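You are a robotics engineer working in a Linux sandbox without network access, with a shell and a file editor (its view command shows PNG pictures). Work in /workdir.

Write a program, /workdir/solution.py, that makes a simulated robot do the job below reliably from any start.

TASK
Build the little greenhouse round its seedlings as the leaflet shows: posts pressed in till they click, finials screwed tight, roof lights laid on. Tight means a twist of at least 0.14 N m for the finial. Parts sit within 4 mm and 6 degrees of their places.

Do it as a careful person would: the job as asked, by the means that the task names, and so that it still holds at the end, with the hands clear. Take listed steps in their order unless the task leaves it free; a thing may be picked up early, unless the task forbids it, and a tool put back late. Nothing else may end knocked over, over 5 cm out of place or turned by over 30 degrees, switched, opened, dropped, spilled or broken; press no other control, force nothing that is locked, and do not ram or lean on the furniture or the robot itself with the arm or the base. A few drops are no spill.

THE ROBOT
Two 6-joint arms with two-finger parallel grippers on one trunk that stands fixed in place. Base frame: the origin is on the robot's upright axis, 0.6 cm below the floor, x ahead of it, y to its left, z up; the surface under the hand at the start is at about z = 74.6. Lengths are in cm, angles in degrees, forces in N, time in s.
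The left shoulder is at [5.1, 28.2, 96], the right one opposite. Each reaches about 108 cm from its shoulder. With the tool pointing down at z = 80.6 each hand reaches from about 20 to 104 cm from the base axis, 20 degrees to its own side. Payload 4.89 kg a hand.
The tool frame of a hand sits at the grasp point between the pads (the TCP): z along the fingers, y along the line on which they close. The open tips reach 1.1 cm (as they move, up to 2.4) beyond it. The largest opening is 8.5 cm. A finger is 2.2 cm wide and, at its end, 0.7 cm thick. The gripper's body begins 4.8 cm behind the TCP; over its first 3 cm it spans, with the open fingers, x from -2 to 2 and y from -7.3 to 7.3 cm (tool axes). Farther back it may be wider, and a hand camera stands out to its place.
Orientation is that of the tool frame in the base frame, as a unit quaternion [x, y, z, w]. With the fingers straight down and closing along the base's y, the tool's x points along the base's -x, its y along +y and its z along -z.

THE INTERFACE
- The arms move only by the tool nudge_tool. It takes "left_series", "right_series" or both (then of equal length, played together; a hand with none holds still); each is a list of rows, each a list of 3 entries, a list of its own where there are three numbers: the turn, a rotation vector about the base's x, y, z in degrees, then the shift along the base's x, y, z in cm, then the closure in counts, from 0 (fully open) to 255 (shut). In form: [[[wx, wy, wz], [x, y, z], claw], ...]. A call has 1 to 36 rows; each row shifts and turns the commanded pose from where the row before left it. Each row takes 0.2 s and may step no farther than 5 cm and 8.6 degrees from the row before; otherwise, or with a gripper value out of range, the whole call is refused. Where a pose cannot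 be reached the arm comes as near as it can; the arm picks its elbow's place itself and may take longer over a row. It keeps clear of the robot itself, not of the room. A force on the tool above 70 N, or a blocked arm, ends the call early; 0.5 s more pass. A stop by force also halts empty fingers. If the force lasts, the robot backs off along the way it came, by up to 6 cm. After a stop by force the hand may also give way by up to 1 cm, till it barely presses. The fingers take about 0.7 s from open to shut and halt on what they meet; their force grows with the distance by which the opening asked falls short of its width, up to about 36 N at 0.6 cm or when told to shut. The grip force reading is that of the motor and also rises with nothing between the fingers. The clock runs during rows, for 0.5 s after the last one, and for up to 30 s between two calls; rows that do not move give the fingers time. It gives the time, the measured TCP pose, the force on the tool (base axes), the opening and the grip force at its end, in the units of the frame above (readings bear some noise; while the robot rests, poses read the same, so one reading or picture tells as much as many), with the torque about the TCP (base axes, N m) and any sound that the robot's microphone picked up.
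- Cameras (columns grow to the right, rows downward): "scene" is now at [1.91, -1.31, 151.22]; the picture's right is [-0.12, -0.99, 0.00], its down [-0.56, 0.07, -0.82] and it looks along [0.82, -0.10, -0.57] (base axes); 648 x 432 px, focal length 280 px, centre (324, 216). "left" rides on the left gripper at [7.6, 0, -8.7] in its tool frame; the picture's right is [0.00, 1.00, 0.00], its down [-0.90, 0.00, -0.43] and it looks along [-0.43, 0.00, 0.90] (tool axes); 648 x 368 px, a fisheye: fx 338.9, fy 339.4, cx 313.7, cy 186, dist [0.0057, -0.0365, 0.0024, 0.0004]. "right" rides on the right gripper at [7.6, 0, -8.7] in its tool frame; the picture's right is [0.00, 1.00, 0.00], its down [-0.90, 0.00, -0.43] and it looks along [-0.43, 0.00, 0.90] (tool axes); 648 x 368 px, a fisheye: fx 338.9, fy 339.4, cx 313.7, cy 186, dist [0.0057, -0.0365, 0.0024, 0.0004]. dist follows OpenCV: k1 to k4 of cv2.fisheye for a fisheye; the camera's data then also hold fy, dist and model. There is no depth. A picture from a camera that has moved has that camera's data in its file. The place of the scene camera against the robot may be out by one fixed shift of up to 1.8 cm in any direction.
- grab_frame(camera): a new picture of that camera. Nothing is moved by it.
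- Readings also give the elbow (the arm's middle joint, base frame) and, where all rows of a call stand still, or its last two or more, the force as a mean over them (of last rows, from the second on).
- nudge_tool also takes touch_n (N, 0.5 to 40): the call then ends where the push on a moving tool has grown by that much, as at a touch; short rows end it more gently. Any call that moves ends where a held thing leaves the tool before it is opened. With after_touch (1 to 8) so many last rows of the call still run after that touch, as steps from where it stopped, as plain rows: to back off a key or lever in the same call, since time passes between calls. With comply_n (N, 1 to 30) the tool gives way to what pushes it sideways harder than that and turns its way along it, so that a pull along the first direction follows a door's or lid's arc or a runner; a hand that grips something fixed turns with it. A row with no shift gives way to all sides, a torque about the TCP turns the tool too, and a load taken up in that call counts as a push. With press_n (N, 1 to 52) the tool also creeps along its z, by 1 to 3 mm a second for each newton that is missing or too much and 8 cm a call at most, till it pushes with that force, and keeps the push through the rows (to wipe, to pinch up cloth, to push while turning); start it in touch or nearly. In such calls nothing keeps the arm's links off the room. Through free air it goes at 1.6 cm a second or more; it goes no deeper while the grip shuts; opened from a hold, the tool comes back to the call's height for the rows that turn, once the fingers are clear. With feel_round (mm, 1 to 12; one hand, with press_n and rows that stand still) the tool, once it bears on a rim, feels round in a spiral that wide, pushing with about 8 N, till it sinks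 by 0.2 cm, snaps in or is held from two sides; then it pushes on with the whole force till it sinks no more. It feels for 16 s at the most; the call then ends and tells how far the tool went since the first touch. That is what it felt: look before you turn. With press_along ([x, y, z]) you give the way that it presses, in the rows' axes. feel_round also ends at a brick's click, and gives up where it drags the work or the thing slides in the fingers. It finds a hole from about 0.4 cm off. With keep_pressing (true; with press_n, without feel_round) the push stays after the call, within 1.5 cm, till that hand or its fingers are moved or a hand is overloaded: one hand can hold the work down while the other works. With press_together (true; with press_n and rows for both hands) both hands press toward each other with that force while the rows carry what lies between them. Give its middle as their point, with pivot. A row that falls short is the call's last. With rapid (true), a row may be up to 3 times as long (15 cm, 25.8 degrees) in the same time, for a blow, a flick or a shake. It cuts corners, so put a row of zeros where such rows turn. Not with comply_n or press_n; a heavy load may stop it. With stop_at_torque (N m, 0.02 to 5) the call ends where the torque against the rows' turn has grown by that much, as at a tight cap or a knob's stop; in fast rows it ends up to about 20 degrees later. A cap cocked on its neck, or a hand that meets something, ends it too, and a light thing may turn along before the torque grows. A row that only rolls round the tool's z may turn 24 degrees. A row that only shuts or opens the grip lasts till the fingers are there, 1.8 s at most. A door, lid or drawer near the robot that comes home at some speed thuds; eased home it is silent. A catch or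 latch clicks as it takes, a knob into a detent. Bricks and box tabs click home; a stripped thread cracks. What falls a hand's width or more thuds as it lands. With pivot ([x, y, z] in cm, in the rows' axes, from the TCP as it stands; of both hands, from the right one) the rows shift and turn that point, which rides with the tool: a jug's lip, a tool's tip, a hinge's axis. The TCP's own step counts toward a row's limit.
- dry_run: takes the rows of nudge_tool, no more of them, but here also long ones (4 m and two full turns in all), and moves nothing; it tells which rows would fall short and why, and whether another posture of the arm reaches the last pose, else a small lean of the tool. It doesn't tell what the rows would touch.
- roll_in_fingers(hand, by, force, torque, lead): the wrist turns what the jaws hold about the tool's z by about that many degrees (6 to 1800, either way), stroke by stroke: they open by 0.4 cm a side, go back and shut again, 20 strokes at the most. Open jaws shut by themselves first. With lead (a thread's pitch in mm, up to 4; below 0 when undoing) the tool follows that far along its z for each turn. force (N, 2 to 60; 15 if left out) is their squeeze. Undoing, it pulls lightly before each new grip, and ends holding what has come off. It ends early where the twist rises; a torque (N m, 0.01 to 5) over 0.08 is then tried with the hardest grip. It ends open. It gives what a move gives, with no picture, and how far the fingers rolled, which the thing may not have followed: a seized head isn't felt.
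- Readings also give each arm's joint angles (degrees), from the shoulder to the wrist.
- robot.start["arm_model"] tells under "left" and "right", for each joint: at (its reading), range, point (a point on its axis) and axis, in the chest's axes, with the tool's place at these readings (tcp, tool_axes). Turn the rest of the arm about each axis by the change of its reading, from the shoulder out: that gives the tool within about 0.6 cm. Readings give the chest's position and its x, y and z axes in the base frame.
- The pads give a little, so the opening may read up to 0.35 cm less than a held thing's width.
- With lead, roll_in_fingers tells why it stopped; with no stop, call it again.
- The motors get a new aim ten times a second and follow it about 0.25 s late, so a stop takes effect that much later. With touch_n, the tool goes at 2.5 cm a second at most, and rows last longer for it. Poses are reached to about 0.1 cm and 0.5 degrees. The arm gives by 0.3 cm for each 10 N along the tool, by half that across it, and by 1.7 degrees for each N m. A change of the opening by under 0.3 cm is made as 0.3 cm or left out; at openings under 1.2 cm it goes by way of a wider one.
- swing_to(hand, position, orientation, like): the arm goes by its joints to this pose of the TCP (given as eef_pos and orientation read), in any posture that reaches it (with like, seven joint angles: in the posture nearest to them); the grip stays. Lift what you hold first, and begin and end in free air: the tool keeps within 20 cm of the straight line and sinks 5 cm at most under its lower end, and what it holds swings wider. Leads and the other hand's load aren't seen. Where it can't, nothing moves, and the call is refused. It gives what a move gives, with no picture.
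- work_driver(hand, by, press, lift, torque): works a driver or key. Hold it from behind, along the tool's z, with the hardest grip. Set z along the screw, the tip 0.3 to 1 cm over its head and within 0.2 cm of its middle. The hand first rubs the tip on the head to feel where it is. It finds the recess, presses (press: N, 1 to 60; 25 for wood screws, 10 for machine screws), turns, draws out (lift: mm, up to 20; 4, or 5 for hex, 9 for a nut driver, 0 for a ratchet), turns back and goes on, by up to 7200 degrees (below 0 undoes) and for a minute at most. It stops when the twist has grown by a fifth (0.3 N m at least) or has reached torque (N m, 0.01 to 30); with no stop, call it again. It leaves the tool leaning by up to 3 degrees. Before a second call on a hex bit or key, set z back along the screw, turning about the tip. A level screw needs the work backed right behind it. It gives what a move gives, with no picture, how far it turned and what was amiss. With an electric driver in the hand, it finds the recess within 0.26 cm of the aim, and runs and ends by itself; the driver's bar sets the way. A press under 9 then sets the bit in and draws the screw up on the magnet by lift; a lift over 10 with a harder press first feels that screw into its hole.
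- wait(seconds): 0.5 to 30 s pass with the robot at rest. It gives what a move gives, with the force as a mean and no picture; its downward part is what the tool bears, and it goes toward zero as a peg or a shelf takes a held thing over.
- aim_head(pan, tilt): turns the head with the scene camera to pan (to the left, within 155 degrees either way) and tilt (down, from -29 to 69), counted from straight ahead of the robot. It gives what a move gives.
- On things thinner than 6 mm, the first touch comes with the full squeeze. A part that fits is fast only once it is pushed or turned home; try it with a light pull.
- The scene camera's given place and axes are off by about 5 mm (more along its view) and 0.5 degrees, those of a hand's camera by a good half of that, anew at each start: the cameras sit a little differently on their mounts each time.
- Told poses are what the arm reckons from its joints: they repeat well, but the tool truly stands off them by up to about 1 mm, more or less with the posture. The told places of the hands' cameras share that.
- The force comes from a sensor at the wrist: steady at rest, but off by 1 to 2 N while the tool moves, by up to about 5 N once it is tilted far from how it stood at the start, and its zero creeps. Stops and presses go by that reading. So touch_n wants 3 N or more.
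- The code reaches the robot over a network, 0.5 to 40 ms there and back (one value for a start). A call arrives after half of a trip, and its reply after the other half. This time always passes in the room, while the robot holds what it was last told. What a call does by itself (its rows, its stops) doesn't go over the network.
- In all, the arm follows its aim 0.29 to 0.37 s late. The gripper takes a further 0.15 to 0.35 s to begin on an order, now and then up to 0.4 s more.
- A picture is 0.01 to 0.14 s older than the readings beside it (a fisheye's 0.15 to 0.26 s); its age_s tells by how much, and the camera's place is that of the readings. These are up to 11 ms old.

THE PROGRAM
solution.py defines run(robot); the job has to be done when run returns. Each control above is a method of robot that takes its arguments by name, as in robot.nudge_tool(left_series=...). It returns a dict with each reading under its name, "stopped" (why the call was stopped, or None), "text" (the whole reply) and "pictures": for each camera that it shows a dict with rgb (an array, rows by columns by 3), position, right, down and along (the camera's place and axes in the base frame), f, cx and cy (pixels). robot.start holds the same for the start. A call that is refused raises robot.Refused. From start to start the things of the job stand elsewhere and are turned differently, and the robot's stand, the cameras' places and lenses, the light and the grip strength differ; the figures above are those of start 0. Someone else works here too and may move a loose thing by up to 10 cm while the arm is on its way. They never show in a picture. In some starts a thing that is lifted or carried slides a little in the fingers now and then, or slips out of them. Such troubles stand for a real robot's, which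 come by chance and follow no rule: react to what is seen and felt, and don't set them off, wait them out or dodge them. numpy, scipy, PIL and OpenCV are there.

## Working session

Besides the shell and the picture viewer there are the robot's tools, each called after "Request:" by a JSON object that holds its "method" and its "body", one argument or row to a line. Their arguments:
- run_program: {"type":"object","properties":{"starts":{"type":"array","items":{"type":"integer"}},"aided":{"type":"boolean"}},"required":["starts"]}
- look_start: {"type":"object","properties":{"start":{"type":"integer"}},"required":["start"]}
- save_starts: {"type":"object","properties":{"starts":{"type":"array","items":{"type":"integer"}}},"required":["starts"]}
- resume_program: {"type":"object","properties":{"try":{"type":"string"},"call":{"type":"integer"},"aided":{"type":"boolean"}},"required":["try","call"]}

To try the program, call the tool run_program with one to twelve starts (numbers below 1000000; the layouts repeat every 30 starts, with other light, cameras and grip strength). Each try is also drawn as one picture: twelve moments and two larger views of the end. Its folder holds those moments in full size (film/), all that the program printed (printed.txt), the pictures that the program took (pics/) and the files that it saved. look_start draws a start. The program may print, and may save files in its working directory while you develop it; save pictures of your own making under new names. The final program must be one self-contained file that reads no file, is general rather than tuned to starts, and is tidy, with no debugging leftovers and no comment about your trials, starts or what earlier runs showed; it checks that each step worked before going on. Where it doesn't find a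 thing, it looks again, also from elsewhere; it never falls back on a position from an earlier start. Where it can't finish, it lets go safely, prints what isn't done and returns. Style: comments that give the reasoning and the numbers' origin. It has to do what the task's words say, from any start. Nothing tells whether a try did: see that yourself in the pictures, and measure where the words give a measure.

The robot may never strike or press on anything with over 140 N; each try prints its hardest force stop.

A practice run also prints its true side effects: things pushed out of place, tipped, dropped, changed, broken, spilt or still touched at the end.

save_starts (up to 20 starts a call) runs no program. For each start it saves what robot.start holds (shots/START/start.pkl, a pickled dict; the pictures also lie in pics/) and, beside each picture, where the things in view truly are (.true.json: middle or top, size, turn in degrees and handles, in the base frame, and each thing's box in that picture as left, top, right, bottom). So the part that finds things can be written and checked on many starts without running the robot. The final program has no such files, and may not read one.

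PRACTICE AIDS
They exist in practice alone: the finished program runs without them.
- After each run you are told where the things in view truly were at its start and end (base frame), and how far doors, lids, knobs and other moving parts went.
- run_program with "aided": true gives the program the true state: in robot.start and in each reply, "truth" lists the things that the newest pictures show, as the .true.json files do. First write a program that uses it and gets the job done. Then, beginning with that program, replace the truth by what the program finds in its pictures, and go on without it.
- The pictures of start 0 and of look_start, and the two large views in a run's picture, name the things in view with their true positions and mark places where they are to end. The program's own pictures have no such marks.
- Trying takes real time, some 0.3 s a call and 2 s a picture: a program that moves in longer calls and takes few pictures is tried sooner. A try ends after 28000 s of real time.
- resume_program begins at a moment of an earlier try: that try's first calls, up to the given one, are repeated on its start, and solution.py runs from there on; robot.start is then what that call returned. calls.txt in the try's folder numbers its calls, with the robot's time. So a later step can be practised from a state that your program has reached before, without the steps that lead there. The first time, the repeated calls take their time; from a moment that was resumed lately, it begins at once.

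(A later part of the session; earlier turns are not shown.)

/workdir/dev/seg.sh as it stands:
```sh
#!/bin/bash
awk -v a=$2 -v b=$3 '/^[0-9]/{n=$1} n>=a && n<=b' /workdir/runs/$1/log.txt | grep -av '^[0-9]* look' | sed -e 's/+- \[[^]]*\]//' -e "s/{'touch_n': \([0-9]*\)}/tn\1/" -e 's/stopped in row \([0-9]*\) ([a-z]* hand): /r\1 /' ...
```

```bash
cd /workdir && grep -a "feel_round" runs/02[3-8]_*/log.txt | cut -c1-420 | sed -e 's/nudge //' | head -40
```

```text
runs/023_start165/log.txt:507 r 2 [0. 0. 0.] 255 {'press_n': 8, 'feel_round': 3, 'press_along': [0, 0, -1]} t 1020.7 p [63.33, -9.45, 95.06] F [-0.3, -4.9, 7.1] T [0.07, -0.27, 0.0] w 2.13 the right tool went since the first touch: [-0.4, 0.17, -0.25]
runs/023_start167/log.txt:233 r 2 [0. 0. 0.] 255 {'press_n': 8, 'feel_round': 3, 'press_along': [0, 0, -1]} t 399.2 p [84.54, -30.72, 86.73] F [0.5, 2.3, 8.3] T [0.35, -0.01, 0.01] w 1.79 the right tool went since the first touch: [0.06, -0.22, -0.09]
runs/023_start168/log.txt:194 l 2 [0. 0. 0.] 255 {'press_n': 8, 'feel_round': 3, 'press_along': [0, 0, -1]} t 327.1 p [79.08, 0.08, 86.55] F [-0.4, 0.2, 1.5] T [-0.03, -0.01, 0.01] w 1.79 the left tool went since the first touch: [-0.18, -0.3, -1.08] stopped in row 2 (left hand): it sank and bears again, or is held from two sides; the commanded pose is now the measured one
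runs/024_start188/log.txt:909 l 2 [0. 0. 0.] 255 {'press_n': 8, 'feel_round': 3, 'press_along': [0, 0, -1]} t 1517.8 p [74.1, -8.2, 85.29] F [-0.9, 1.0, 2.2] T [-0.11, 0.01, -0.13] w 1.8 the left tool went since the first touch: [0.06, 0.36, -1.15] stopped in row 2 (left hand): it sank and bears again, or is held from two sides; the commanded pose is now the measured one
runs/025_start193/log.txt:230 r 2 [0. 0. 0.] 255 {'press_n': 8, 'feel_round': 3, 'press_along': [0, 0, -1]} t 398.9 p [90.08, -12.76, 86.44] F [-0.8, -1.9, 1.4] T [0.18, 0.01, 0.01] w 1.8 the right tool went since the first touch: [0.03, 0.23, -1.2] heard: snap stopped in row 2 (right hand): it sank and bears again, or is held from two sides; the commanded pose is now the measured one
runs/025_start193/log.txt:340 l 2 [0. 0. 0.] 255 {'press_n': 8, 'feel_round': 3, 'press_along': [0, 0, -1]} t 595.6 p [71.25, -6.94, 86.62] F [3.7, 0.3, 5.1] T [-0.02, -0.47, 0.03] w 1.8 the left tool went since the first touch: [-0.18, -0.09, -0.07]
runs/025_start197/log.txt:335 r 2 [0. 0. 0.] 255 {'press_n': 8, 'feel_round': 3, 'press_along': [0, 0, -1]} t 624.0 p [77.16, -8.08, 86.34] F [-2.1, -0.4, 7.0] T [0.02, 0.12, 0.0] w 1.79 the right tool went since the first touch: [0.18, 0.15, -0.2]
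runs/026_start218/log.txt:404 l 2 [0. 0. 0.] 255 {'press_n': 8, 'feel_round': 3, 'press_along': [0, 0, -1]} t 707.4 p [78.43, 12.54, 89.86] F [8.5, -4.6, 5.8] T [-0.2, -0.17, 0.07] w 1.8 the left tool went since the first touch: [-0.8, 0.56, -0.02]
runs/026_start224/log.txt:118 r 2 [0. 0. 0.] 255 {'press_n': 8, 'feel_round': 3, 'press_along': [0, 0, -1]} t 197.3 p [80.04, 13.24, 81.88] F [0.4, 0.0, 1.4] T [0.05, 0.1, 0.01] w 4.19 the right tool went since the first touch: [-0.11, 0.0, -0.84] stopped in row 2 (right hand): it sank and bears again, or is held from two sides; the commanded pose is now the measured one
runs/026_start226/log.txt:370 l 2 [0. 0. 0.] 255 {'press_n': 8, 'feel_round': 3, 'press_along': [0, 0, -1]} t 620.6 p [77.68, 22.26, 89.92] F [-1.7, 0.1, -0.5] T [0.06, 0.11, 0.11] w 1.8 the left tool went since the first touch: [-0.26, 0.31, -0.06] stopped in row 2 (left hand): it sank and bears again, or is held from two sides; the commanded pose is now the measured one
runs/026_start228/log.txt:207 l 2 [0. 0. 0.] 255 {'press_n': 8, 'feel_round': 3, 'press_along': [0, 0, -1]} t 368.9 p [79.33, 0.35, 87.17] F [2.1, 0.6, 7.7] T [0.18, -0.21, -0.03] w 1.8 the left tool went since the first touch: [-0.25, -0.1, -0.22]
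runs/026_start228/log.txt:220 l 2 [0. 0. 0.] 255 {'press_n': 8, 'feel_round': 3, 'press_along': [0, 0, -1]} t 389.3 p [79.34, 0.1, 86.06] F [-1.0, 0.4, 0.8] T [-0.06, -0.09, 0.0] w 1.8 the left tool went since the first touch: [-0.12, -0.27, -1.1] stopped in row 2 (left hand): it sank and bears again, or is held from two sides; the commanded pose is now the measured one
runs/027_start217/log.txt:462 l 2 [0. 0. 0.] 255 {'press_n': 8, 'feel_round': 3, 'press_along': [0, 0, -1]} t 756.6 p [68.37, -13.9, 91.26] F [0.4, 0.3, 2.2] T [-0.02, 0.04, 0.02] w 1.79 the left tool went since the first touch: [-0.26, 0.14, -0.82] stopped in row 2 (left hand): it sank and bears again, or is held from two sides; the commanded pose is now the measured one
runs/027_start227/log.txt:437 r 2 [0. 0. 0.] 255 {'press_n': 8, 'feel_round': 3, 'press_along': [0, 0, -1]} t 750.6 p [88.88, 4.17, 83.67] F [-0.7, -0.2, 1.6] T [0.01, -0.06, 0.01] w 0.41 the right tool went since the first touch: [-0.3, 0.21, -1.6] stopped in row 2 (right hand): it sank and bears again, or is held from two sides; the commanded pose is now the measured one
runs/027_start244/log.txt:460 l 2 [0. 0. 0.] 255 {'press_n': 8, 'feel_round': 3, 'press_along': [0, 0, -1]} t 754.6 p [69.24, 7.82, 90.68] F [0.6, 0.9, 1.5] T [-0.11, 0.02, -0.03] w 1.8 the left tool went since the first touch: [-0.19, 0.02, -0.8] stopped in row 2 (left hand): it sank and bears again, or is held from two sides; the commanded pose is now the measured one
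runs/027_start244/log.txt:536 l 2 [0. 0. 0.] 255 {'press_n': 8, 'feel_round': 3, 'press_along': [0, 0, -1]} t 1058.1 p [70.89, 8.41, 95.74] F [-3.1, 0.7, 9.4] T [-0.16, 0.26, -0.03] w 2.12 the left tool went since the first touch: [0.1, 0.25, -0.26]
runs/027_start245/log.txt:390 l 2 [0. 0. 0.] 255 {'press_n': 8, 'feel_round': 3, 'press_along': [0, 0, -1]} t 638.5 p [75.8, -8.02, 89.87] F [-2.4, -2.1, 8.4] T [-0.1, 0.0, 0.36] w 1.8 the left tool went since the first touch: [-0.18, 0.15, -0.05]
runs/027_start245/log.txt:485 r 2 [0. 0. 0.] 255 {'press_n': 8, 'feel_round': 3, 'press_along': [0, 0, -1]} t 803.2 p [77.24, -7.99, 94.56] F [0.6, -1.8, 6.9] T [-0.07, 0.12, -0.01] w 2.12 the right tool went since the first touch: [-0.07, -0.24, -0.33]
runs/027_start252/log.txt:266 l 2 [0. 0. 0.] 255 {'press_n': 8, 'feel_round': 3, 'press_along': [0, 0, -1]} t 449.2 p [63.26, -5.17, 86.41] F [-1.1, 2.0, 6.6] T [0.1, -0.01, -0.02] w 1.8 the left tool went since the first touch: [0.29, 0.04, -0.27]
runs/027_start252/log.txt:279 l 2 [0. 0. 0.] 255 {'press_n': 8, 'feel_round': 3, 'press_along': [0, 0, -1]} t 481.2 p [62.25, -5.46, 86.21] F [1.3, 4.4, 7.9] T [0.41, -0.18, 0.02] w 1.8 the left tool went since the first touch: [-0.21, -0.24, -0.22]
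runs/027_start252/log.txt:295 l 2 [0. 0. 0.] 255 {'press_n': 8, 'feel_round': 3, 'press_along': [0, 0, -1]} t 516.0 p [62.41, -5.34, 85.96] F [0.8, 6.0, 8.7] T [0.38, -0.03, 0.0] w 1.8 the left tool went since the first touch: [0.16, -0.12, -0.22]
runs/027_start252/log.txt:326 l 2 [0. 0. 0.] 255 {'press_n': 8, 'feel_round': 3, 'press_along': [0, 0, -1]} t 577.9 p [62.97, -4.89, 85.71] F [0.0, -0.1, 1.8] T [0.0, -0.01, -0.01] w 1.8 the left tool went since the first touch: [-0.1, 0.36, -1.15] stopped in row 2 (left hand): it sank and bears again, or is held from two sides; the commanded pose is now the measured one
runs/027_start252/log.txt:402 l 2 [0. 0. 0.] 255 {'press_n': 8, 'feel_round': 3, 'press_along': [0, 0, -1]} t 721.7 p [59.65, 7.68, 86.01] F [-4.1, 1.1, 11.2] T [-0.06, -0.1, -0.02] w 1.8 the left tool went since the first touch: [0.19, 0.01, -0.27]
runs/027_start252/log.txt:414 l 2 [0. 0. 0.] 255 {'press_n': 8, 'feel_round': 3, 'press_along': [0, 0, -1]} t 752.6 p [59.62, 7.68, 85.8] F [-2.3, 1.9, 8.8] T [0.01, -0.05, 0.02] w 1.8 the left tool went since the first touch: [0.23, -0.01, -0.23]
runs/027_start252/log.txt:426 l 2 [0. 0. 0.] 255 {'press_n': 8, 'feel_round': 3, 'press_along': [0, 0, -1]} t 783.4 p [59.66, 7.66, 85.4] F [-2.7, 0.7, 10.0] T [-0.1, 0.03, -0.01] w 1.8 the left tool went since the first touch: [0.23, 0.02, -0.23]
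runs/027_start252/log.txt:455 l 2 [0. 0. 0.] 255 {'press_n': 8, 'feel_round': 3, 'press_along': [0, 0, -1]} t 842.7 p [59.87, 7.87, 86.2] F [-3.3, -0.5, 10.0] T [-0.14, 0.04, 0.03] w 1.8 the left tool went since the first touch: [0.05, 0.18, -0.23]
runs/027_start252/log.txt:467 l 2 [0. 0. 0.] 255 {'press_n': 8, 'feel_round': 3, 'press_along': [0, 0, -1]} t 873.0 p [59.75, 7.81, 86.11] F [-3.6, -2.6, 10.1] T [-0.32, 0.01, 0.03] w 1.8 the left tool went since the first touch: [0.1, 0.16, -0.23]
runs/027_start252/log.txt:479 l 2 [0. 0. 0.] 255 {'press_n': 8, 'feel_round': 3, 'press_along': [0, 0, -1]} t 903.9 p [59.13, 7.68, 85.77] F [0.0, 1.3, 10.9] T [-0.06, -0.17, 0.05] w 1.8 the left tool went since the first touch: [-0.28, -0.06, -0.25]
runs/027_start252/log.txt:507 l 2 [0. 0. 0.] 255 {'press_n': 8, 'feel_round': 3, 'press_along': [0, 0, -1]} t 962.8 p [59.6, 7.88, 85.94] F [-3.6, -1.5, 8.9] T [-0.27, 0.02, 0.0] w 1.8 the left tool went since the first touch: [0.11, 0.17, -0.25]
runs/027_start252/log.txt:519 l 2 [0. 0. 0.] 255 {'press_n': 8, 'feel_round': 3, 'press_along': [0, 0, -1]} t 993.2 p [59.83, 7.68, 85.83] F [-4.2, 0.7, 11.6] T [-0.05, 0.1, 0.03] w 1.8 the left tool went since the first touch: [0.27, 0.0, -0.24]
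runs/027_start252/log.txt:534 l 2 [0. 0. 0.] 255 {'press_n': 8, 'feel_round': 3, 'press_along': [0, 0, -1]} t 1026.5 p [59.35, 7.39, 85.4] F [0.5, 3.1, 11.0] T [0.11, -0.12, 0.07] w 1.8 the left tool went since the first touch: [-0.09, -0.22, -0.27]
runs/027_start252/log.txt:562 l 2 [0. 0. 0.] 255 {'press_n': 8, 'feel_round': 3, 'press_along': [0, 0, -1]} t 1085.4 p [59.54, 7.89, 86.19] F [-1.3, -1.2, 9.7] T [-0.16, -0.04, 0.05] w 1.8 the left tool went since the first touch: [-0.17, 0.16, -0.23]
runs/027_start252/log.txt:575 l 2 [0. 0. 0.] 255 {'press_n': 8, 'feel_round': 3, 'press_along': [0, 0, -1]} t 1117.1 p [59.75, 7.97, 85.97] F [-3.3, -2.3, 9.3] T [-0.22, -0.05, 0.04] w 1.8 the left tool went since the first touch: [0.06, 0.19, -0.23]
runs/027_start252/log.txt:588 l 2 [0. 0. 0.] 255 {'press_n': 8, 'feel_round': 3, 'press_along': [0, 0, -1]} t 1148.4 p [60.01, 7.97, 85.65] F [-3.3, -2.4, 8.5] T [-0.24, 0.09, 0.05] w 1.8 the left tool went since the first touch: [0.11, 0.21, -0.22]
runs/027_start252/log.txt:616 l 2 [0. 0. 0.] 255 {'press_n': 8, 'feel_round': 3, 'press_along': [0, 0, -1]} t 1207.8 p [59.19, 7.73, 85.91] F [-1.7, -1.4, 9.9] T [-0.16, 0.0, 0.07] w 1.8 the left tool went since the first touch: [-0.2, 0.1, -0.23]
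runs/027_start252/log.txt:629 l 2 [0. 0. 0.] 255 {'press_n': 8, 'feel_round': 3, 'press_along': [0, 0, -1]} t 1239.4 p [59.6, 7.72, 85.67] F [-3.1, -0.8, 12.1] T [-0.15, 0.06, 0.04] w 1.8 the left tool went since the first touch: [0.22, 0.06, -0.24]
runs/027_start252/log.txt:642 l 2 [0. 0. 0.] 255 {'press_n': 8, 'feel_round': 3, 'press_along': [0, 0, -1]} t 1271.1 p [58.65, 7.56, 85.37] F [-0.2, -0.3, 8.5] T [-0.07, -0.13, 0.09] w 1.8 the left tool went since the first touch: [-0.25, -0.07, -0.24]
runs/027_start252/log.txt:670 l 2 [0. 0. 0.] 255 {'press_n': 8, 'feel_round': 3, 'press_along': [0, 0, -1]} t 1330.5 p [59.52, 7.79, 86.22] F [0.5, 0.7, 10.1] T [0.05, -0.22, 0.11] w 1.8 the left tool went since the first touch: [-0.17, -0.03, -0.24]
runs/027_start252/log.txt:684 l 2 [0. 0. 0.] 255 {'press_n': 8, 'feel_round': 3, 'press_along': [0, 0, -1]} t 1363.0 p [59.68, 7.76, 86.02] F [-3.1, -1.3, 10.1] T [-0.08, -0.07, 0.07] w 1.8 the left tool went since the first touch: [0.06, 0.16, -0.24]
runs/027_start252/log.txt:696 l 2 [0. 0. 0.] 255 {'press_n': 8, 'feel_round': 3, 'press_along': [0, 0, -1]} t 1394.1 p [59.86, 7.75, 85.75] F [-2.3, 1.1, 9.2] T [0.04, -0.04, 0.06] w 1.8 the left tool went since the first touch: [0.24, 0.07, -0.23]
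```

```bash
cd /workdir && grep -an "long pane\|>> insert" runs/028_start252/log.txt | cut -c1-140 | head -60
```

```text
180:>> insert  [0.  0.  1.2]|150
225:>> insert  [-6.  -2.8  1.2]|-165
274:>> insert  [-6.   2.8  1.2]|120
323:>> insert  [ 6.  -2.8  1.2]|180
366:>> insert  [6.  2.8 1.2]|-120
418:>> insert  [ 9.8 -6.3  2.4]|180
456:>> insert  [9.8 6.3 2.4]|180
497:>> insert  [-9.8 -6.3  2.4]|180
531:>> insert  [-9.8  6.3  2.4]|180
580:>> install long pane [ 0.  -6.3  2.4]|0
581:>> grasp long pane[92.17 23.49 74.44] left tilt 0 cost 0.9
584:   fit 292 long pane  [-0.02  0.09  0.   -0.12 -0.   -0.12] +- [0.02 0.05 0.   0.49 0.17 0.06] share 0.83/0.29 of 144
587:   fit 294 long pane  [-0.01 -0.06  0.   -0.36  0.04 -0.05] +- [0.02 0.04 0.   0.53 0.15 0.05] share 1.00/1.00 of 137
592:>> insert  [ 0.  -6.3  2.4]|180
596:   fit 300 long pane held [ 0.   -0.03  0.   -0.04  0.    0.01] +- [0.   0.01 0.   0.1  0.   0.13] share 0.86/0.90 of 53
601:gauge long pane -0.12270420196406034
605:   fit 304 long pane held [ 0.    0.01  0.   -0.03  0.    0.05] +- [0.   0.01 0.   0.09 0.   0.1 ] share 1.00/1.00 of 53
628:   fit 318 long pane  [ 0.01 -0.03 -0.03  0.59  0.08 -0.23] +- [0.04 0.04 0.06 0.22 0.31 0.22] share 0.81/0.67 of 102
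629:inspected long pane True 0.09632933874791537 0.17193912603617276
633:>> install long pane [0.  6.3 2.4]|0
634:>> grasp long pane[96.58 24.39 74.44] left tilt 10 cost 3.1
637:   fit 320 long pane  [-0.    0.01  0.    0.31  0.11 -0.13] +- [0.02 0.04 0.   0.44 0.14 0.05] share 1.00/1.00 of 162
640:   fit 322 long pane  [0.01 0.07 0.   0.09 0.02 0.02] +- [0.02 0.03 0.   0.35 0.13 0.06] share 1.00/1.00 of 140
645:>> insert  [0.  6.3 2.4]|180
649:   fit 328 long pane held [ 0.   -0.05  0.   -0.04  0.    0.05] +- [0.   0.01 0.   0.1  0.   0.14] share 0.74/0.88 of 61
650:   fit 328 long pane held [ 0.   -0.1   0.   -0.15  0.   -0.85] +- [0.   0.02 0.   0.1  0.   0.27] share 0.91/0.94 of 81
655:gauge long pane 0.007498429717296362
659:   fit 332 long pane held [ 0.    0.04  0.    0.06  0.   -0.07] +- [0.   0.01 0.   0.08 0.   0.13] share 0.95/0.96 of 81
677:   fit 344 long pane held [ 0.    0.05  0.    0.01  0.   -0.04] +- [0.   0.01 0.   0.14 0.   0.14] share 0.33/0.44 of 80
678:   fit 344 long pane held [ 0.    0.04  0.   -0.56  0.   -0.01] +- [0.   0.03 0.   0.33 0.   0.45] share 0.41/0.14 of 80
686:   fit 348 long pane held [ 0.    0.05  0.   -0.04  0.    0.1 ] +- [0.   0.01 0.   0.13 0.   0.12] share 0.43/0.48 of 92
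687:   fit 348 long pane held [ 0.    0.07  0.   -0.29  0.    0.59] +- [0.   0.01 0.   0.23 0.   0.13] share 0.58/0.25 of 87
705:   fit 359 long pane held [ 0.    0.05  0.   -0.04  0.   -0.02] +- [0.   0.01 0.   0.13 0.   0.14] share 0.38/0.51 of 92
706:   fit 359 long pane held [ 0.    0.09  0.   -0.22  0.    0.8 ] +- [0.   0.01 0.   0.2  0.   0.13] share 0.62/0.29 of 87
714:   fit 363 long pane held [ 0.    0.02  0.   -0.05  0.    0.04] +- [0.   0.01 0.   0.12 0.   0.14] share 0.40/0.53 of 92
715:   fit 363 long pane held [ 0.    0.05  0.   -0.21  0.    0.71] +- [0.   0.01 0.   0.19 0.   0.15] share 0.55/0.33 of 92
733:!! the long pane does not go in; trying again
745:>> install long pane [0.  6.3 2.4]|0
746:>> grasp long pane[96.59 24.48 74.44] left tilt 10 cost 4.2
749:   fit 386 long pane  [-0.05 -0.    0.    0.02 -0.04 -1.79] +- [0.09 0.15 0.   0.6  0.49 0.34] share 0.08/0.08 of 140
750:   fit 386 long pane  [ 0.32  0.    0.    0.5  -2.31 -2.71] +- [0.09 0.56 0.   2.33 0.59 0.23] share 0.19/0.15 of 138
751:!! the long pane is not where it was; trying again
752:>> find_again long pane[96.59 24.48 74.44]
762:   fit 388 long pane  [ 0.04 -0.02  0.    0.24  0.2  -0.28] +- [0.12 0.13 0.   1.04 0.73 0.84] share 0.04/0.03 of 382
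763:   fit 388 long pane  [-0.03 -1.2   0.    8.1   7.64 -4.06] +- [0.14 0.04 0.   1.   0.82 0.68] share 0.13/0.07 of 368
764:   fit 388 long pane  [ 0.22 -0.89  0.    0.    0.   -2.43] +- [0.17 0.07 0.   0.   0.   0.31] share 0.19/0.07 of 233
765:seek long pane 0.21381718 0.19226754353189796
766:   fit 388 long pane  [ 0.54 -0.67  0.    0.    0.   -1.4 ] +- [0.12 0.06 0.   0.   0.   0.27] share 0.22/0.11 of 229
767:seek long pane 0.20674987 0.2204652308403406
768:   fit 388 long pane  [-0.01 -0.16  0.    0.    0.   -0.11] +- [0.28 0.18 0.   0.   0.   1.32] share 0.00/0.00 of 436
769:seek long pane 0.19803606 0.0
770:   fit 388 long pane  [-0.07 -0.19  1.5  -5.52 25.09  2.22] +- [0.04 0.01 0.05 0.23 0.64 0.2 ] share 0.45/0.19 of 524
771:fallen long pane 1.4747097674743979 0.4507054332024668 [91.97 22.3  77.65] [-0.95 -0.15  0.28]
772:   fit 388 long pane  [ 0.2  -0.11  1.19 -5.97 21.58  2.36] +- [0.03 0.01 0.04 0.23 0.39 0.19] share 0.46/0.21 of 532
773:fallen long pane 1.4730840427738159 0.46126740010812606 [92.13 22.33 77.59] [-0.95 -0.16  0.26]
774:   fit 388 long pane  [-0.09 -0.35  0.8  -1.42 11.12  2.2 ] +- [0.02 0.01 0.04 0.17 0.27 0.11] share 0.86/0.66 of 353
775:fallen long pane 1.462328753562599 0.8624124678965154 [92.64 22.41 77.46] [-0.93 -0.14  0.33]
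776:   fit 388 long pane  [-0.15 -0.22  0.58 -4.65 12.62  1.47] +- [0.03 0.02 0.08 0.39 0.61 0.25] share 0.36/0.25 of 468
777:fallen long pane 1.4590115837339823 0.3641840666429579 [91.9  22.18 76.57] [-0.98 -0.17 -0.01]
778:   fit 388 long pane  [ 0.22 -0.46 -0.03 -0.45 10.78  4.55] +- [0.03 0.01 0.04 0.2  0.36 0.15] share 0.64/0.38 of 477
```

```bash
cd /workdir && bash dev/seg.sh 028_start252 325 386 150; ls runs/028_start252 | head; cat dev/vp.py
```

```text
325 l 1 [0. 0. 0.] 255 p [95.41 30.22 84.1] F [0.4 0.4 1.0] w 0.4
326 l 5 [-0.01 0.07 4.46] 255 p [95.45 30.26 88.57] F [0.0 0.1 -0.4] w 0.4
>> insert [0. 6.3 2.4]|180
327 l 16 [-29.43 -22.48 10.42] 255 p [65.96 7.81 99.01] F [-0.3 -0.1 -0.2] w 0.4
pivot -0.8000000000000504 False
 fit 328 long pane held [0. -0.05 0. -0.04 0. 0.05] 0.74/0.88 of 61
 fit 328 long pane held [0. -0.1 0. -0.15 0. -0.85] 0.91/0.94 of 81
 fit 328 plinth [0.05 -0.15 0. 0. 0. -0.27] 0.69/0.52 of 429
 fit 328 plinth [0.05 -0.15 0. 0. 0. -0.28] 0.69/0.52 of 429
329 l 2 [-0.6 -0.8 -0.22] 255 p [65.4 7.05 98.79] F [-0.5 0.7 -0.4] w 0.4
330 l 27 [-0.04 -0.04 -4. ] 255 tn4 p [65.44 6.99 96.01] F [-0.5 0.1 1.4] w 0.4 r22 TOUCH
gauge long pane 0.007498429717296362
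331 l 2 [0.04 0.72 0.59] 255 p [65.48 7.69 96.63] F [-0.9 0.1 -0.5] w 0.4
pivot 0.199999999999946 False
 fit 332 long pane held [0. 0.04 0. 0.06 0. -0.07] 0.95/0.96 of 81
 fit 332 plinth [0.07 0.13 0. 0. 0. 0.44] 0.71/0.65 of 371
 fit 332 plinth [0.07 0.13 0. 0. 0. 0.45] 0.71/0.65 of 371
333 l 1 [0.02 0.05 -0.23] 255 p [65.47 7.81 96.39] F [-0.8 0.0 0.1] w 0.4
334 l 1 [0.03 -0.07 0.01] 255 p [65.45 7.72 96.31] F [-0.6 0.5 0.3] w 0.4
335 l 1 [0.05 0.02 0.09] 255 p [65.56 7.73 96.41] F [-0.4 0.5 -0.3] w 0.4
336 l 1 [-0.06 0.01 -0.01] 255 p [65.47 7.74 96.5] F [-0.6 0.4 -0.3] w 0.4
337 l 6 [0.03 0. -0.9 ] 255 tn4 p [65.56 7.71 95.62] F [-0.2 0.7 -0.1] w 0.4
338 l 2 [-0.33 0.01 -0.02] 255 p [65.27 7.75 95.54] F [1.6 0.5 -0.9] w 0.4
339 l 3 [0.38 0.01 -0.17] 255 tn4 p [65.45 7.74 95.47] F [-0.5 0.2 0.0] w 0.4 r3 TOUCH
340 l 4 [0.3 0.03 -0.4 ] 255 tn4 p [65.66 7.76 95.23] F [-0.6 -0.4 -0.2] w 0.4 r4 TOUCH
341 l 18 [0.09 0.01 -8.86] 255 tn8 p [65.79 7.78 89.11] F [-0.3 0.6 0.0] w 0.4 r15 TOUCH
height 3.2700618936189443
342 l 14 [-0.04 -0.01 -4.04] 255 tn10 p [65.81 7.83 89.02] F [1.5 1.6 1.6] w 0.4 r4 TOUCH
height 3.1567085662639442
343 l 9 [0.32 -0.03 9.98] 255 p [66.06 7.71 98.99] F [-1.1 -0.4 -0.8] w 0.4
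pivot -15.0 False
 fit 344 long pane held [0. 0.05 0. 0.01 0. -0.04] 0.33/0.44 of 80
 fit 344 long pane held [0. 0.04 0. -0.56 0. -0.01] 0.41/0.14 of 80
 fit 344 plinth [-0.1 -0.1 0. 0. 0. -0.41] 0.74/0.66 of 399
 fit 344 plinth [-0.1 -0.11 0. 0. 0. -0.42] 0.74/0.64 of 399
345 l 3 [-0.39 -0.64 -0.16] 255 p [65.63 7.08 98.82] F [0.2 0.4 -0.1] w 0.4
346 l 27 [0.04 -0.01 -3.99] 255 tn4 p [65.64 7.07 94.79] F [0.0 0.0 0.7] w 0.4
347 l 3 [0.14 0.69 1.84] 255 p [65.78 7.82 96.58] F [-0.3 0.4 0.1] w 0.4
pivot -15.0 False
 fit 348 long pane held [0. 0.05 0. -0.04 0. 0.1 ] 0.43/0.48 of 92
 fit 348 long pane held [0. 0.07 0. -0.29 0. 0.59] 0.58/0.25 of 87
 fit 348 plinth [-0.02 0.04 0. 0. 0. 0.3 ] 0.75/0.77 of 261
 fit 348 plinth [-0.02 0.04 0. 0. 0. 0.32] 0.76/0.77 of 261
349 l 1 [-0.04 -0.13 -0.15] 255 p [65.73 7.71 96.42] F [-0.1 -0.1 -0.4] w 0.4
350 l 1 [0.01 -0.02 0.01] 255 p [65.75 7.7 96.41] F [0.4 -0.2 -0.1] w 0.4
351 l 6 [-0.01 -0.01 -0.78] 255 tn4 p [65.75 7.66 95.7] F [-0.1 0.2 0.9] w 0.4
352 l 2 [-0.28 0.01 -0.07] 255 p [65.54 7.7 95.66] F [0.4 0.3 0.3] w 0.4
353 l 4 [0.35 0.01 -0.28] 255 tn4 p [65.86 7.66 95.31] F [-0.2 0.3 -0.2] w 0.4
354 l 2 [0.13 0.05 -0.23] 255 tn4 p [65.96 7.73 95.06] F [-0.2 0.1 0.3] w 0.4
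355 l 18 [0.03 -0.02 -8.68] 255 tn8 p [66.05 7.7 89.49] F [1.6 0.1 0.5] w 0.4 r14 TOUCH
height 3.634109391860335
356 l 15 [-0.06 0.01 -4.41] 255 tn10 p [66.15 7.73 89.31] F [4.0 -0.4 0.4] w 0.4 r4 TOUCH
height 3.476208080035576
357 l 15 [-0.16 -0.02 -4.23] 255 tn10 p [66.15 7.76 89.29] F [3.5 -0.2 1.6] w 0.4 r4 TOUCH
height 3.45620808003558
358 l 9 [0.22 -0.01 9.74] 255 p [66.22 7.72 98.95] F [-0.2 0.5 -0.1] w 0.4
pivot -15.0 False
 fit 359 long pane held [0. 0.05 0. -0.04 0. -0.02] 0.38/0.51 of 92
 fit 359 long pane held [0. 0.09 0. -0.22 0. 0.8 ] 0.62/0.29 of 87
 fit 359 plinth [0.07 -0.03 0. 0. 0. -0.05] 0.75/0.77 of 250
 fit 359 plinth [0.07 -0.03 0. 0. 0. -0.06] 0.75/0.77 of 250
360 l 2 [-0.51 -0.76 -0.12] 255 p [65.7 6.96 98.85] F [0.5 0.3 0.1] w 0.4
361 l 27 [0.01 -0. -4.02] 255 tn4 p [65.69 6.97 94.83] F [0.2 0.3 0.5] w 0.4
362 l 3 [0.13 0.68 1.8 ] 255 p [65.81 7.63 96.6] F [-0.2 0.1 -0.4] w 0.4
pivot -15.0 False
 fit 363 long pane held [0. 0.02 0. -0.05 0. 0.04] 0.40/0.53 of 92
 fit 363 long pane held [0. 0.05 0. -0.21 0. 0.71] 0.55/0.33 of 92
 fit 363 plinth [-0.08 0.02 0. 0. 0. 0.1 ] 0.69/0.72 of 255
 fit 363 plinth [-0.08 0.02 0. 0. 0. 0.1 ] 0.69/0.71 of 255
364 l 1 [-0.08 0.07 -0.17] 255 p [65.69 7.76 96.42] F [0.5 -0.1 0.2] w 0.4
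365 l 1 [0.04 -0.06 0.01] 255 p [65.77 7.62 96.43] F [0.1 0.3 -0.1] w 0.4
366 l 1 [-0.04 0.08 -0. ] 255 p [65.78 7.73 96.44] F [-0.6 0.0 -0.1] w 0.4
367 l 1 [-0.05 -0.03 -0.01] 255 p [65.7 7.73 96.42] F [-0.5 0.0 -0.2] w 0.4
368 l 6 [0.03 -0.03 -0.79] 255 tn4 p [65.67 7.65 95.7] F [0.2 -0.2 0.3] w 0.4
369 l 2 [-0.21 0.02 -0.07] 255 p [65.45 7.69 95.56] F [0.8 0.0 0.4] w 0.4
370 l 4 [0.42 0.02 -0.18] 255 tn4 p [65.91 7.64 95.38] F [-0.6 -0.3 0.3] w 0.4
371 l 3 [0.06 0.08 -0.3 ] 255 tn4 p [65.95 7.73 95.11] F [0.1 -0.1 0.4] w 0.4
372 l 18 [0.02 -0.01 -8.73] 255 tn8 p [66.08 7.75 89.43] F [2.9 0.3 0.9] w 0.4 r14 TOUCH
height 3.572543223746777
373 l 15 [-0.11 -0.03 -4.35] 255 tn10 p [66.21 7.79 89.2] F [4.1 -0.1 0.9] w 0.4 r4 TOUCH
height 3.3763433504883693
374 l 14 [-0.24 -0.07 -4.12] 255 tn10 p [66.19 7.76 89.18] F [4.2 0.1 0.9] w 0.4 r4 TOUCH
height 3.3676749475066003
375 l 9 [0.16 -0.01 9.85] 255 p [66.09 7.73 99.05] F [-0.1 0.2 -0.5] w 0.4
!! the long pane does not go in; trying again
376 wait r 0 {'seconds': 0.5} p [37.98 -31.96 105.94] F [0.0 -0.3 0.4] w 8.52
>> put_down [96.59 24.48 74.44]|101 pane rack[89.96 23.04 73.84]
377 l 17 [28.44 22.29 -11.91] 255 tn15 p [94.52 30.07 87.13] F [-0.5 0.1 0.4] w 0.4
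378 l 1 [0.22 -0.08 -0.51] 255 p [94.74 29.93 86.67] F [-0.4 0.3 0.3] w 0.4
379 l 5 [0.79 -0.05 -2.05] 255 tn4 p [94.89 29.98 86.17] F [-0.9 0.6 1.2] w 0.4 r3 TOUCH
380 l 2 [0. 0. 0.] 255 {'press_n': 8 'feel_round': 3 'press_along': [0 0 -1]} p [94.84 30.11 85.5] F [-1.2 0.8 7.8] w 0.4 the left tool went since the
381 l 2 [0. 0. 0.5] 255 p [94.87 29.99 85.57] F [-0.3 0.5 0.2] w 0.4
382 l 14 [0. 0. -2.8] 255 tn6 p [94.86 30.01 85.52] F [-0.2 0.6 1.2] w 0.4 r4 TOUCH
>> let_go pane rack[89.96 23.04 73.84]
383 l 1 [0. 0. 0.] 213 p [94.86 30.01 85.52] F [-0.2 0.4 0.8] w 1.4
384 l 5 [-0.79 0.11 4.5 ] 213 p [94.03 30.2 90.04] F [0.1 0.1 0.4] w 1.4
>> install long pane [0. 6.3 2.4]|0
>> grasp long pane[96.59 24.48 74.44] left tilt 10 cost 4.2
385 l 5 [1.41 0.01 2.05] 201 p [95.43 30.15 92.03] F [-0.1 0.1 0.2] w 1.8
 fit 386 long pane [-0.05 -0. 0. 0.02 -0.04 -1.79] 0.08/0.08 of 140
 fit 386 long pane [0.32 0. 0. 0.5 -2.31 -2.71] 0.19/0.15 of 138
!! the long pane is not where it was; trying again
>> find_again long pane[96.59 24.48 74.44]
calls.pkl
calls.txt
cp_0.txt
cp_102.txt
cp_122.txt
cp_141.txt
cp_163.txt
cp_182.txt
cp_207.txt
cp_22.txt
# vp.py run:n ... : the held pane's seen end, zoomed; yellow = as gripped, cyan = fitted; red = house
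import sys; sys.path.insert(0,'/workdir/dev')
from lib import *
ims=[];R={}
def tile(v,poses,shape,house=None,label='',s=4,W=260,Hh=420):
    L=shape.corners[:,0].max()
    ends=[apply(poses[0],(x,0,0)) for x in (L,-L)]
    x=(L,-L)[int(np.argmin([norm(e-v.T[:3,3]) for e in ends]))]
    c=v.project(apply(poses[0],np.array([(x,0,0.)])))[0]; off=np.array([W/2,Hh/2])-c*s
    im=cv2.warpAffine((255*(v.rgb/255.)**.9).astype(np.uint8),np.array([[s,0,off[0]],[0,s,off[1]]]),(W,Hh),flags=cv2.INTER_CUBIC)
    for T,col in zip(poses,((255,255,0),(0,255,255),(255,0,255))):
        for z in (0,10):
            a,b=v.project(apply(T,np.array([(x,-.2,z),(x,.2,z)])))*s+off; d=unit(b-a)
            for p,q in ((a,a-14*d),(b,b+14*d)): cv2.line(im,tuple((p*16).astype(int)),tuple((q*16).astype(int)),col,1,cv2.LINE_AA,4)
    if house is not None:
        for px,py in itertools.product((-9.8,9.8),(-6.3,6.3)):
            for p in v.project(apply(house,np.array([(px+i*.9,py+j*.9,12.4) for i in (-1,1) for j in (-1,1)])))*s+off:
                if abs(p).max()<2000: cv2.circle(im,tuple((p*16).astype(int)),30,(255,0,0),-1,cv2.LINE_AA,4)
    cv2.putText(im,label,(3,14),0,.45,(255,255,0),1); return im
if __name__=='__main__':
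  for a in sys.argv[1:]:
    name,n=a.split(':'); n=int(n); name=name.replace('_','_start'); r=R[name]=R.get(name) or Run(name); v=r.view(n)
    fs=[f for f in r.fits if n in f['ns'] and 'pane' in f['state'][f['index']][0]]
    hs=[f for f in r.fits if n in f['ns'] and 'plinth' in f['state'][f['index']][0]]
    th,p=r.state(fs[0])
    ims.append(tile(v,[p.T,max(fs,key=lambda f:f['share'])['after']],p.shape,hs[0]['after'],a))
  save(ims,5)
```

```bash
cd /workdir && python dev/vm.py 028_start252:332:- 028_start252:344:- 028_start252:348:- 028_start252:318:- && ls runs/028_start252/film | head -20; sed -n 1,200p dev/vm.py | head -50
```

```text
00_0s.png
01_24s.png
02_77s.png
03_114s.png
04_142s.png
05_181s.png
06_233s.png
07_292s.png
08_362s.png
09_498s.png
10_615s.png
11_738s.png
# vm.py run:n run:n ... overlays from several runs
import sys; sys.path.insert(0,'/workdir/dev')
from lib import *
ims=[]; R={}
for a in sys.argv[1:]:
    name,n,*z=a.split(':'); n=int(n); r=R[name]=R.get(name) or Run(name)
    while r.calls[n-r.off][0]!='grab_frame': n+=1
    v=r.view(n); os_=[]; fs=[f for f in r.fits if n in f['ns']]
    if z and z[0]!='z': fs=[f for f in fs if f['state'][f['index']][0].startswith(z[0])]
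    if fs:
        th,_=r.state(fs[-1])
        for i in {f['index'] for f in fs}: th[i].T=max([f for f in fs if f['index']==i],key=lambda f:f['share'])['after']
        for i in {f['index'] for f in fs}: os_+=[Outline(v,t,th,4) for t in family(th[i],th) if t is th[i] or t.kind!='pot']
    ims.append(overlay(v,os_,1.0,(400,300) if z and z[0]!='-' else None))
save(ims,min(3 if z and z[0]!='-' else 2,len(ims)))
```

View /workdir/view/m.png

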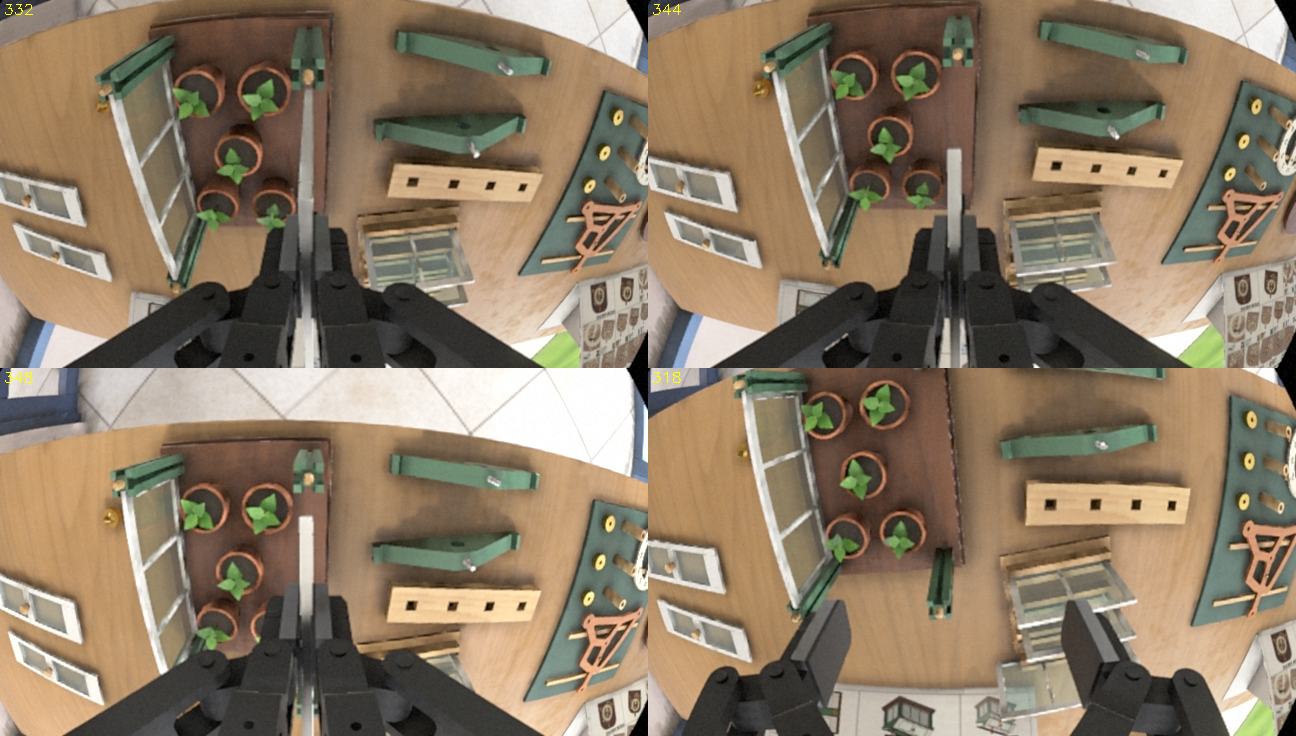

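```bash
cd /workdir && cat dev/t44.py; sed -n 1,80p dev/lib.py; grep -n "def pivoted" -A32 src/60_plan.py; grep -n "def follow" -A32 src/40_search.py; grep -n "def dipped" -A8 src/60_plan.py
```

```text
# held-pane measurements: chosen change vs. the grip
import sys; sys.path.insert(0,'/workdir/dev')
from lib import *
import re
cases=[]
for d in sorted(glob.glob('/workdir/runs/02[367]_start*')):
    name=d.split('/')[-1]
    try: r=Run(name)
    except Exception as e: continue
    L=open(d+'/log.txt',errors='ignore').read().split('\n'); cur=None; tilt=0
    for l in L:
        if l.startswith('>> grasp'): tilt=int(re.search(r'tilt (-?\d+)',l).group(1)); kind=l.split('[')[0][9:]
        if l.startswith('>> insert') and 'pane' in kind: cur=dict(run=name,kind=kind,tilt=tilt,ns=[],g=[],h=[]); cases.append(cur)
        elif l.startswith('>> '): cur=None
        if cur is None: continue
        m=re.match(r'\s+fit (\d+) \w+ pane held',l)
        if m and int(m.group(1)) not in cur['ns']: cur['ns'].append(int(m.group(1)))
        if l.startswith('gauge'): cur['g'].append(round(float(l.split()[-1]),2))
        if l.startswith('height'): cur['h'].append(round(float(l.split()[-1]),2))
    for c in cases:
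        if c['run']!=name: continue
        c['fits']=[[f for f in r.fits if f['n']==n and 'pane' in f['state'][f['index']][0]] for n in c['ns']]
        c['views']=[r.view(n) for n in c['ns']]
        for v in c['views']: v.image=None
print(len(cases))
for i,c in enumerate(cases):
    a=max(c['fits'][0],key=lambda f:f['share']); b=max(c['fits'][1],key=lambda f:f['share'])
    if len(c['ns'])>2 or min(a['share'],b['share'])<.7 or max(abs(a['change'][4]),abs(b['change'][4]))>1.5 or abs(c['g'][0] if c['g'] else 1)>.3:
        print(i,c['run'],c['kind'][:5],c['tilt'],c['ns'],a['change'][[0,2,4]].round(2),'%.2f'%a['share'],c['g'],b['change'][[0,4]].round(2),'%.2f'%b['share'],c['h'][-1:])
pickle.dump([{k:v for k,v in c.items() if k not in('views',)} for c in cases],open('/tmp/panes.pkl','wb'))
import collections; print(collections.Counter((c['kind'],c['tilt']) for c in cases))
import glob,pickle,json,os,sys,time
for _f in sorted(glob.glob('/workdir/src/*.py')): exec(compile(open(_f).read(),_f,'exec'))
from PIL import Image
def log(*a): pass
for _k in list(SHAPES): SHAPES["junk "+_k]=SHAPES[_k]
np.set_printoptions(precision=3,suppress=True,linewidth=200)
class H:
    def __init__(s,name,mount=None): s.name=name; s.mount=np.eye(4) if mount is None else mount
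def load(f,hands):
    d=pickle.load(open(f,'rb')); h=hands[d['hand']]; l=d['last']; n=d['hand']
    h.T=pose(l[n+'_eef_pos'],Rotation.from_quat(l[n+'_orientation']).as_rotvec(degrees=True)); h.width=l[n+'_width']
    v=View(d['pic'],h); v.d=d; v.name=f.split('/')[-1][:-4]; return v
def hands0(): return {'left':H('left',np.load('/workdir/dev/mL0.npy')),'right':H('right',np.load('/workdir/dev/mR0.npy'))}
def hands(): return {'left':H('left'),'right':H('right')}
def overlay(v,outlines,s=2,crop=None,gam=.75):
    im=(255*(v.rgb/255.)**gam).astype(np.uint8)
    os_=[o for o in outlines if o.view is v and len(o.points)]
    if crop and os_:
        P=np.vstack([o.pixels for o in os_]); c=(P.min(0)+P.max(0))/2; W,Hh=crop
        s=min(8,W/(np.ptp(P[:,0])+24),Hh/(np.ptp(P[:,1])+24)); off=np.array([W/2,Hh/2])-c*s
    elif crop: W,Hh=crop; s=W/648; off=np.zeros(2)
    else: W,Hh=int(648*s),int(368*s); off=np.zeros(2)
    im=cv2.warpAffine(im,np.array([[s,0,off[0]],[0,s,off[1]]]),(W,Hh),flags=cv2.INTER_CUBIC)
    for o in os_:
        d=o.offsets(); w=(o.strength*np.exp(-.5*((o.places-d[:,None])/.8)**2)).max(1)
        for p,k in zip(v.project(apply(o.thing.T,o.points))*s+off,w):
            cv2.circle(im,(int(p[0]*16),int(p[1]*16)),20,(0,255,255) if k>.15 else (255,0,255),-1,cv2.LINE_AA,4)
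    cv2.putText(im,getattr(v,'name',''),(3,14),0,.5,(255,255,0),1)
    return im
def save(ims,cols,f='/workdir/view/m.png'):
    Hh=max(i.shape[0] for i in ims);W=max(i.shape[1] for i in ims)
    ims=[np.pad(i,((0,Hh-i.shape[0]),(0,W-i.shape[1]),(0,0))) for i in ims]
    while len(ims)%cols: ims.append(ims[0]*0)
    Image.fromarray(np.vstack([np.hstack(ims[i:i+cols]) for i in range(0,len(ims),cols)])).save(f)
def truths(s):
    seen={}
    for f in glob.glob(f'/workdir/shots/{s}/pics/*.true.json'):
        for t in json.load(open(f))['things']: seen[(t['name'],tuple(np.round(t['centre'])))]=t
    for f in glob.glob(f'/workdir/runs/007_start{s}/S*.pkl'):
        for t in pickle.load(open(f,'rb'))['truth'] or []: seen[(t['name'],tuple(np.round(t['centre'])))]=t
    return list(seen.values())
from scipy.spatial import cKDTree
def shape_mode():
    """outline points follow a rebuilt shape"""
    def offsets(self):
        if not len(self.points): return np.zeros(0)
        P=self.thing.shape.edges[:,:3]; d,i=cKDTree(P).query(self.points)
        Q=np.where((d<.03)[:,None],P[i],self.points)
        return dot(self.view.project(apply(self.thing.T,Q))-self.pixels,self.across)
    Outline.offsets=offsets
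def flat(z): return Thing('table',upright(0,0,z),shape=Shape(box('table',(40,130),100,(-2,-.5))))
def wire(v,ths,crop=(660,400),gam=.75):
    im=(255*(v.rgb/255.)**gam).astype(np.uint8); L=[]
    for t in ths:
        e=t.shape.edges; s=e[:,:3]-apply(inv(t.T),v.T[:3,3]); e=e[(dot(s,e[:,6:9])<0)|(dot(s,e[:,9:12])<0)]
        L.append(v.project(apply(t.T,e[:,:3])))
    P=np.vstack(L); P=P[v.shows(P)]; c=(P.min(0)+P.max(0))/2; W,Hh=crop
    s=min(10,W/(np.ptp(P[:,0])+24),Hh/(np.ptp(P[:,1])+24)); off=np.array([W/2,Hh/2])-c*s
    im=cv2.warpAffine(im,np.array([[s,0,off[0]],[0,s,off[1]]]),(W,Hh),flags=cv2.INTER_CUBIC)
    for p in P*s+off: cv2.circle(im,(int(p[0]*16),int(p[1]*16)),16,(0,255,255),-1,cv2.LINE_AA,4)
    cv2.putText(im,getattr(v,'name',''),(3,14),0,.5,(255,255,0),1)
    return im
def ortho(v,T,xr,yr,res):
    X,Y=np.meshgrid(np.arange(xr[0],xr[1],res),np.arange(yr[1],yr[0],-res))
    uv=v.project(apply(T,np.stack([X,Y,0*X],-1))).astype(np.float32)
    from vis0 import grid
    return grid(cv2.remap(v.rgb,uv,None,cv2.INTER_CUBIC),xr,yr,res)
NAME={'greenhouse plinth':'plinth','potted seedling':'pot','corner post':'post','ridge beam':'beam'}
def true_things(s):
    tr=truths(s); Z=[t for t in tr if 'plinth' in t['name']][0]['centre'][2]-1.2; things=[]
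    for t in tr:
        k=NAME.get(t['name'],t['name'])
        if k in SHAPES: things.append(Thing(k,upright(*t['centre'][:2],Z+{'post':1.7,'long pane':.6,'short pane':.6}.get(k,0),t['yaw']+(90 if k=='gable' else 0))))
    return Z,things
def rays_of(v,uv):
    m=(np.asarray(uv,float)-v.centre)/v.focal; d=np.hypot(m[...,0],m[...,1])+1e-9; th=d.copy()
    for _ in range(8): th=d/np.polyval(v.lens,th*th)
    return np.concatenate([m*(np.sin(th)/d)[...,None],np.cos(th)[...,None]],-1)@v.T[:3,:3].T
def stream(f):
    out=[]
322:def pivoted(pane, view, pads):
323-    """The pose of a held pane that may have pivoted between the pads. Seen edge-on it is a pale stripe,
324-    which ends at its lower corner; an outline would be caught by the bright pin on the post behind."""
325-    angles, corner = np.arange(-15, 15, 0.1), (pane.shape.corners[:, 0].max(), 0, 0)
326-    poses = [pads @ pose(turn=(0, angle, 0)) @ inv(pads) @ pane.T for angle in angles]
327-    pixels = view.project(np.array([apply(T, corner) for T in poses]))
328-    pale = ndimage.map_coordinates(likeness(view, 'paper')[..., 0], pixels.T[::-1], order=1)
329-    end = max(0, np.argmax(np.cumsum(pale - 0.5)) - 2)      # blur lengthens the stripe by half a pixel
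330-    hidden = apply(inv(poses[end]), view.T[:3, 3])[0] < corner[0] + 0.35     # by the upper corner
331-    log('pivot', angles[end], hidden)
332-    return pane.T if hidden and angles[end] > 0 else poses[end]
333-
334-
335-def shifts(T, xs, ys, yaws):
336-    """Poses round this one, and the cost of moving a thing so far."""
337-    grid = np.array(list(itertools.product(xs, ys, yaws)))
338-    poses = np.array([upright(x, y) @ T @ upright(yaw=yaw) for x, y, yaw in grid])
339-    return poses, norm(grid[:, :2], axis=1) / 3 + abs(grid[:, 2]) / 20 + 2 * grid.any(1)
340-
341-
342-def best_shift(scene, thing, handle, poses, costs, serves=lambda: True):
343-    """The best of these poses that a thing can be slid to by its handle, once loose parts are cleared."""
344-    def extra(i):
345-        start, cost = thing.T, 0
346-        if not np.allclose(poses[i], start):
347-            met, swept = in_the_way(scene, thing, poses[i])
348-            if not scene.on_table(swept, 1.5).all() or any(t.parent or t.kind not in STEPS for t in met):
349-                return np.inf
350-            cost = 4 * len(met) + 6 * max(0, 1 - sideways_gap(scene.all('post rack')[0], swept))
351-            cost += Carry(scene, handle, handle.T, poses[i] @ inv(start) @ handle.T, slide=True).cost / 3
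352-        thing.T = poses[i]
353-        good = cost < np.inf and serves()
354-        thing.T = start
153:    def follow(self, thing, views, spread, about=None, sags=()):
154-        """Measures a thing again, and says whether it is still about there. Unless it matches as if it had
155-        hardly moved, it is also tried lower by the `sags`, and with a wider spread."""
156-        before, best = thing.T, (0.45, None)
157-        for sag, scale, penalty in ((0, 1, 0), *[(sag, 1, 0.08) for sag in sags], (0, 4, 0.1)):
158-            thing.T = upright(z=-sag) @ before
159-            fit = refit(thing, views, self.things, scale * np.array(spread), about)
160-            best = max(best, (fit.share - penalty, thing.T), key=lambda b: b[0])
161-            if best[0] > 0.78:
162-                break
163-        thing.T = before if best[1] is None else best[1]
164-        return best[1] is not None
165-
166-    def area(self, thing, within):
167-        """The middle and half sides of the patch of table round a thing; without a limit, of all of it."""
168-        if within:
169-            return np.array([*thing.middle[:2], self.level]), np.array([within, within])
170-        return apply(self.table.T, (33, 64, 0)), np.array([42, 68])
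171-
172-    def seek(self, thing, views, within=None):
173-        """Looks for a thing that stands upright on the table, and says whether it is found."""
174-        centre, span = self.area(thing, within)
175-        centre[2] -= thing.shape.corners[:, 2].min()
176-        group, others, before, found = family(thing, self.things), self.others(thing), thing.T, []
177-        yaws = [0] if thing.kind in ('pot', 'finial') else np.arange(0, 360 if thing.kind == 'pane rack' else 180, 3)
178-        thing.T = np.eye(4)
179-        for score, T in candidates(views, *pattern(group), centre, span, yaws):
180-            thing.T = T
181-            feet = (apply(t.T, 0.7 * t.shape.edges[:, :3] + 0.3 * t.shape.middle) * (1, 1, 0) for t in group)
182-            taken = any(np.mean(gaps(others, foot + (0, 0, self.level + 0.2)) < 0) >= 0.25 for foot in feet)
183-            if len(found) < 5 and self.on_table(T[:3, 3]) and not taken:
184-                fit = refit(thing, views, self.things, (0.3, 0.3, 0, 0, 0, 1.5))
185-                found.append((score * fit.share * (fit.share > 0.45), thing.T))
97:def dipped(kind, shift, rise):
98-    """A pane shifted along its length, with its hind corner raised."""
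99-    half = SHAPES[kind].corners[:, 0].max()
100-    return pose((half + shift, 0, 0), (0, np.degrees(rise / (2 * half)), 0)) @ upright(-half)
101-
102-
103-def efforts(scene, kind, poses, building=False, spare=0.2):
104-    """How awkward it is to hold a part at each of these poses, by pose, arm, grasp and turn of the
105-    part; inf where the arm is too short, or would meet the wall or the other hand."""
```

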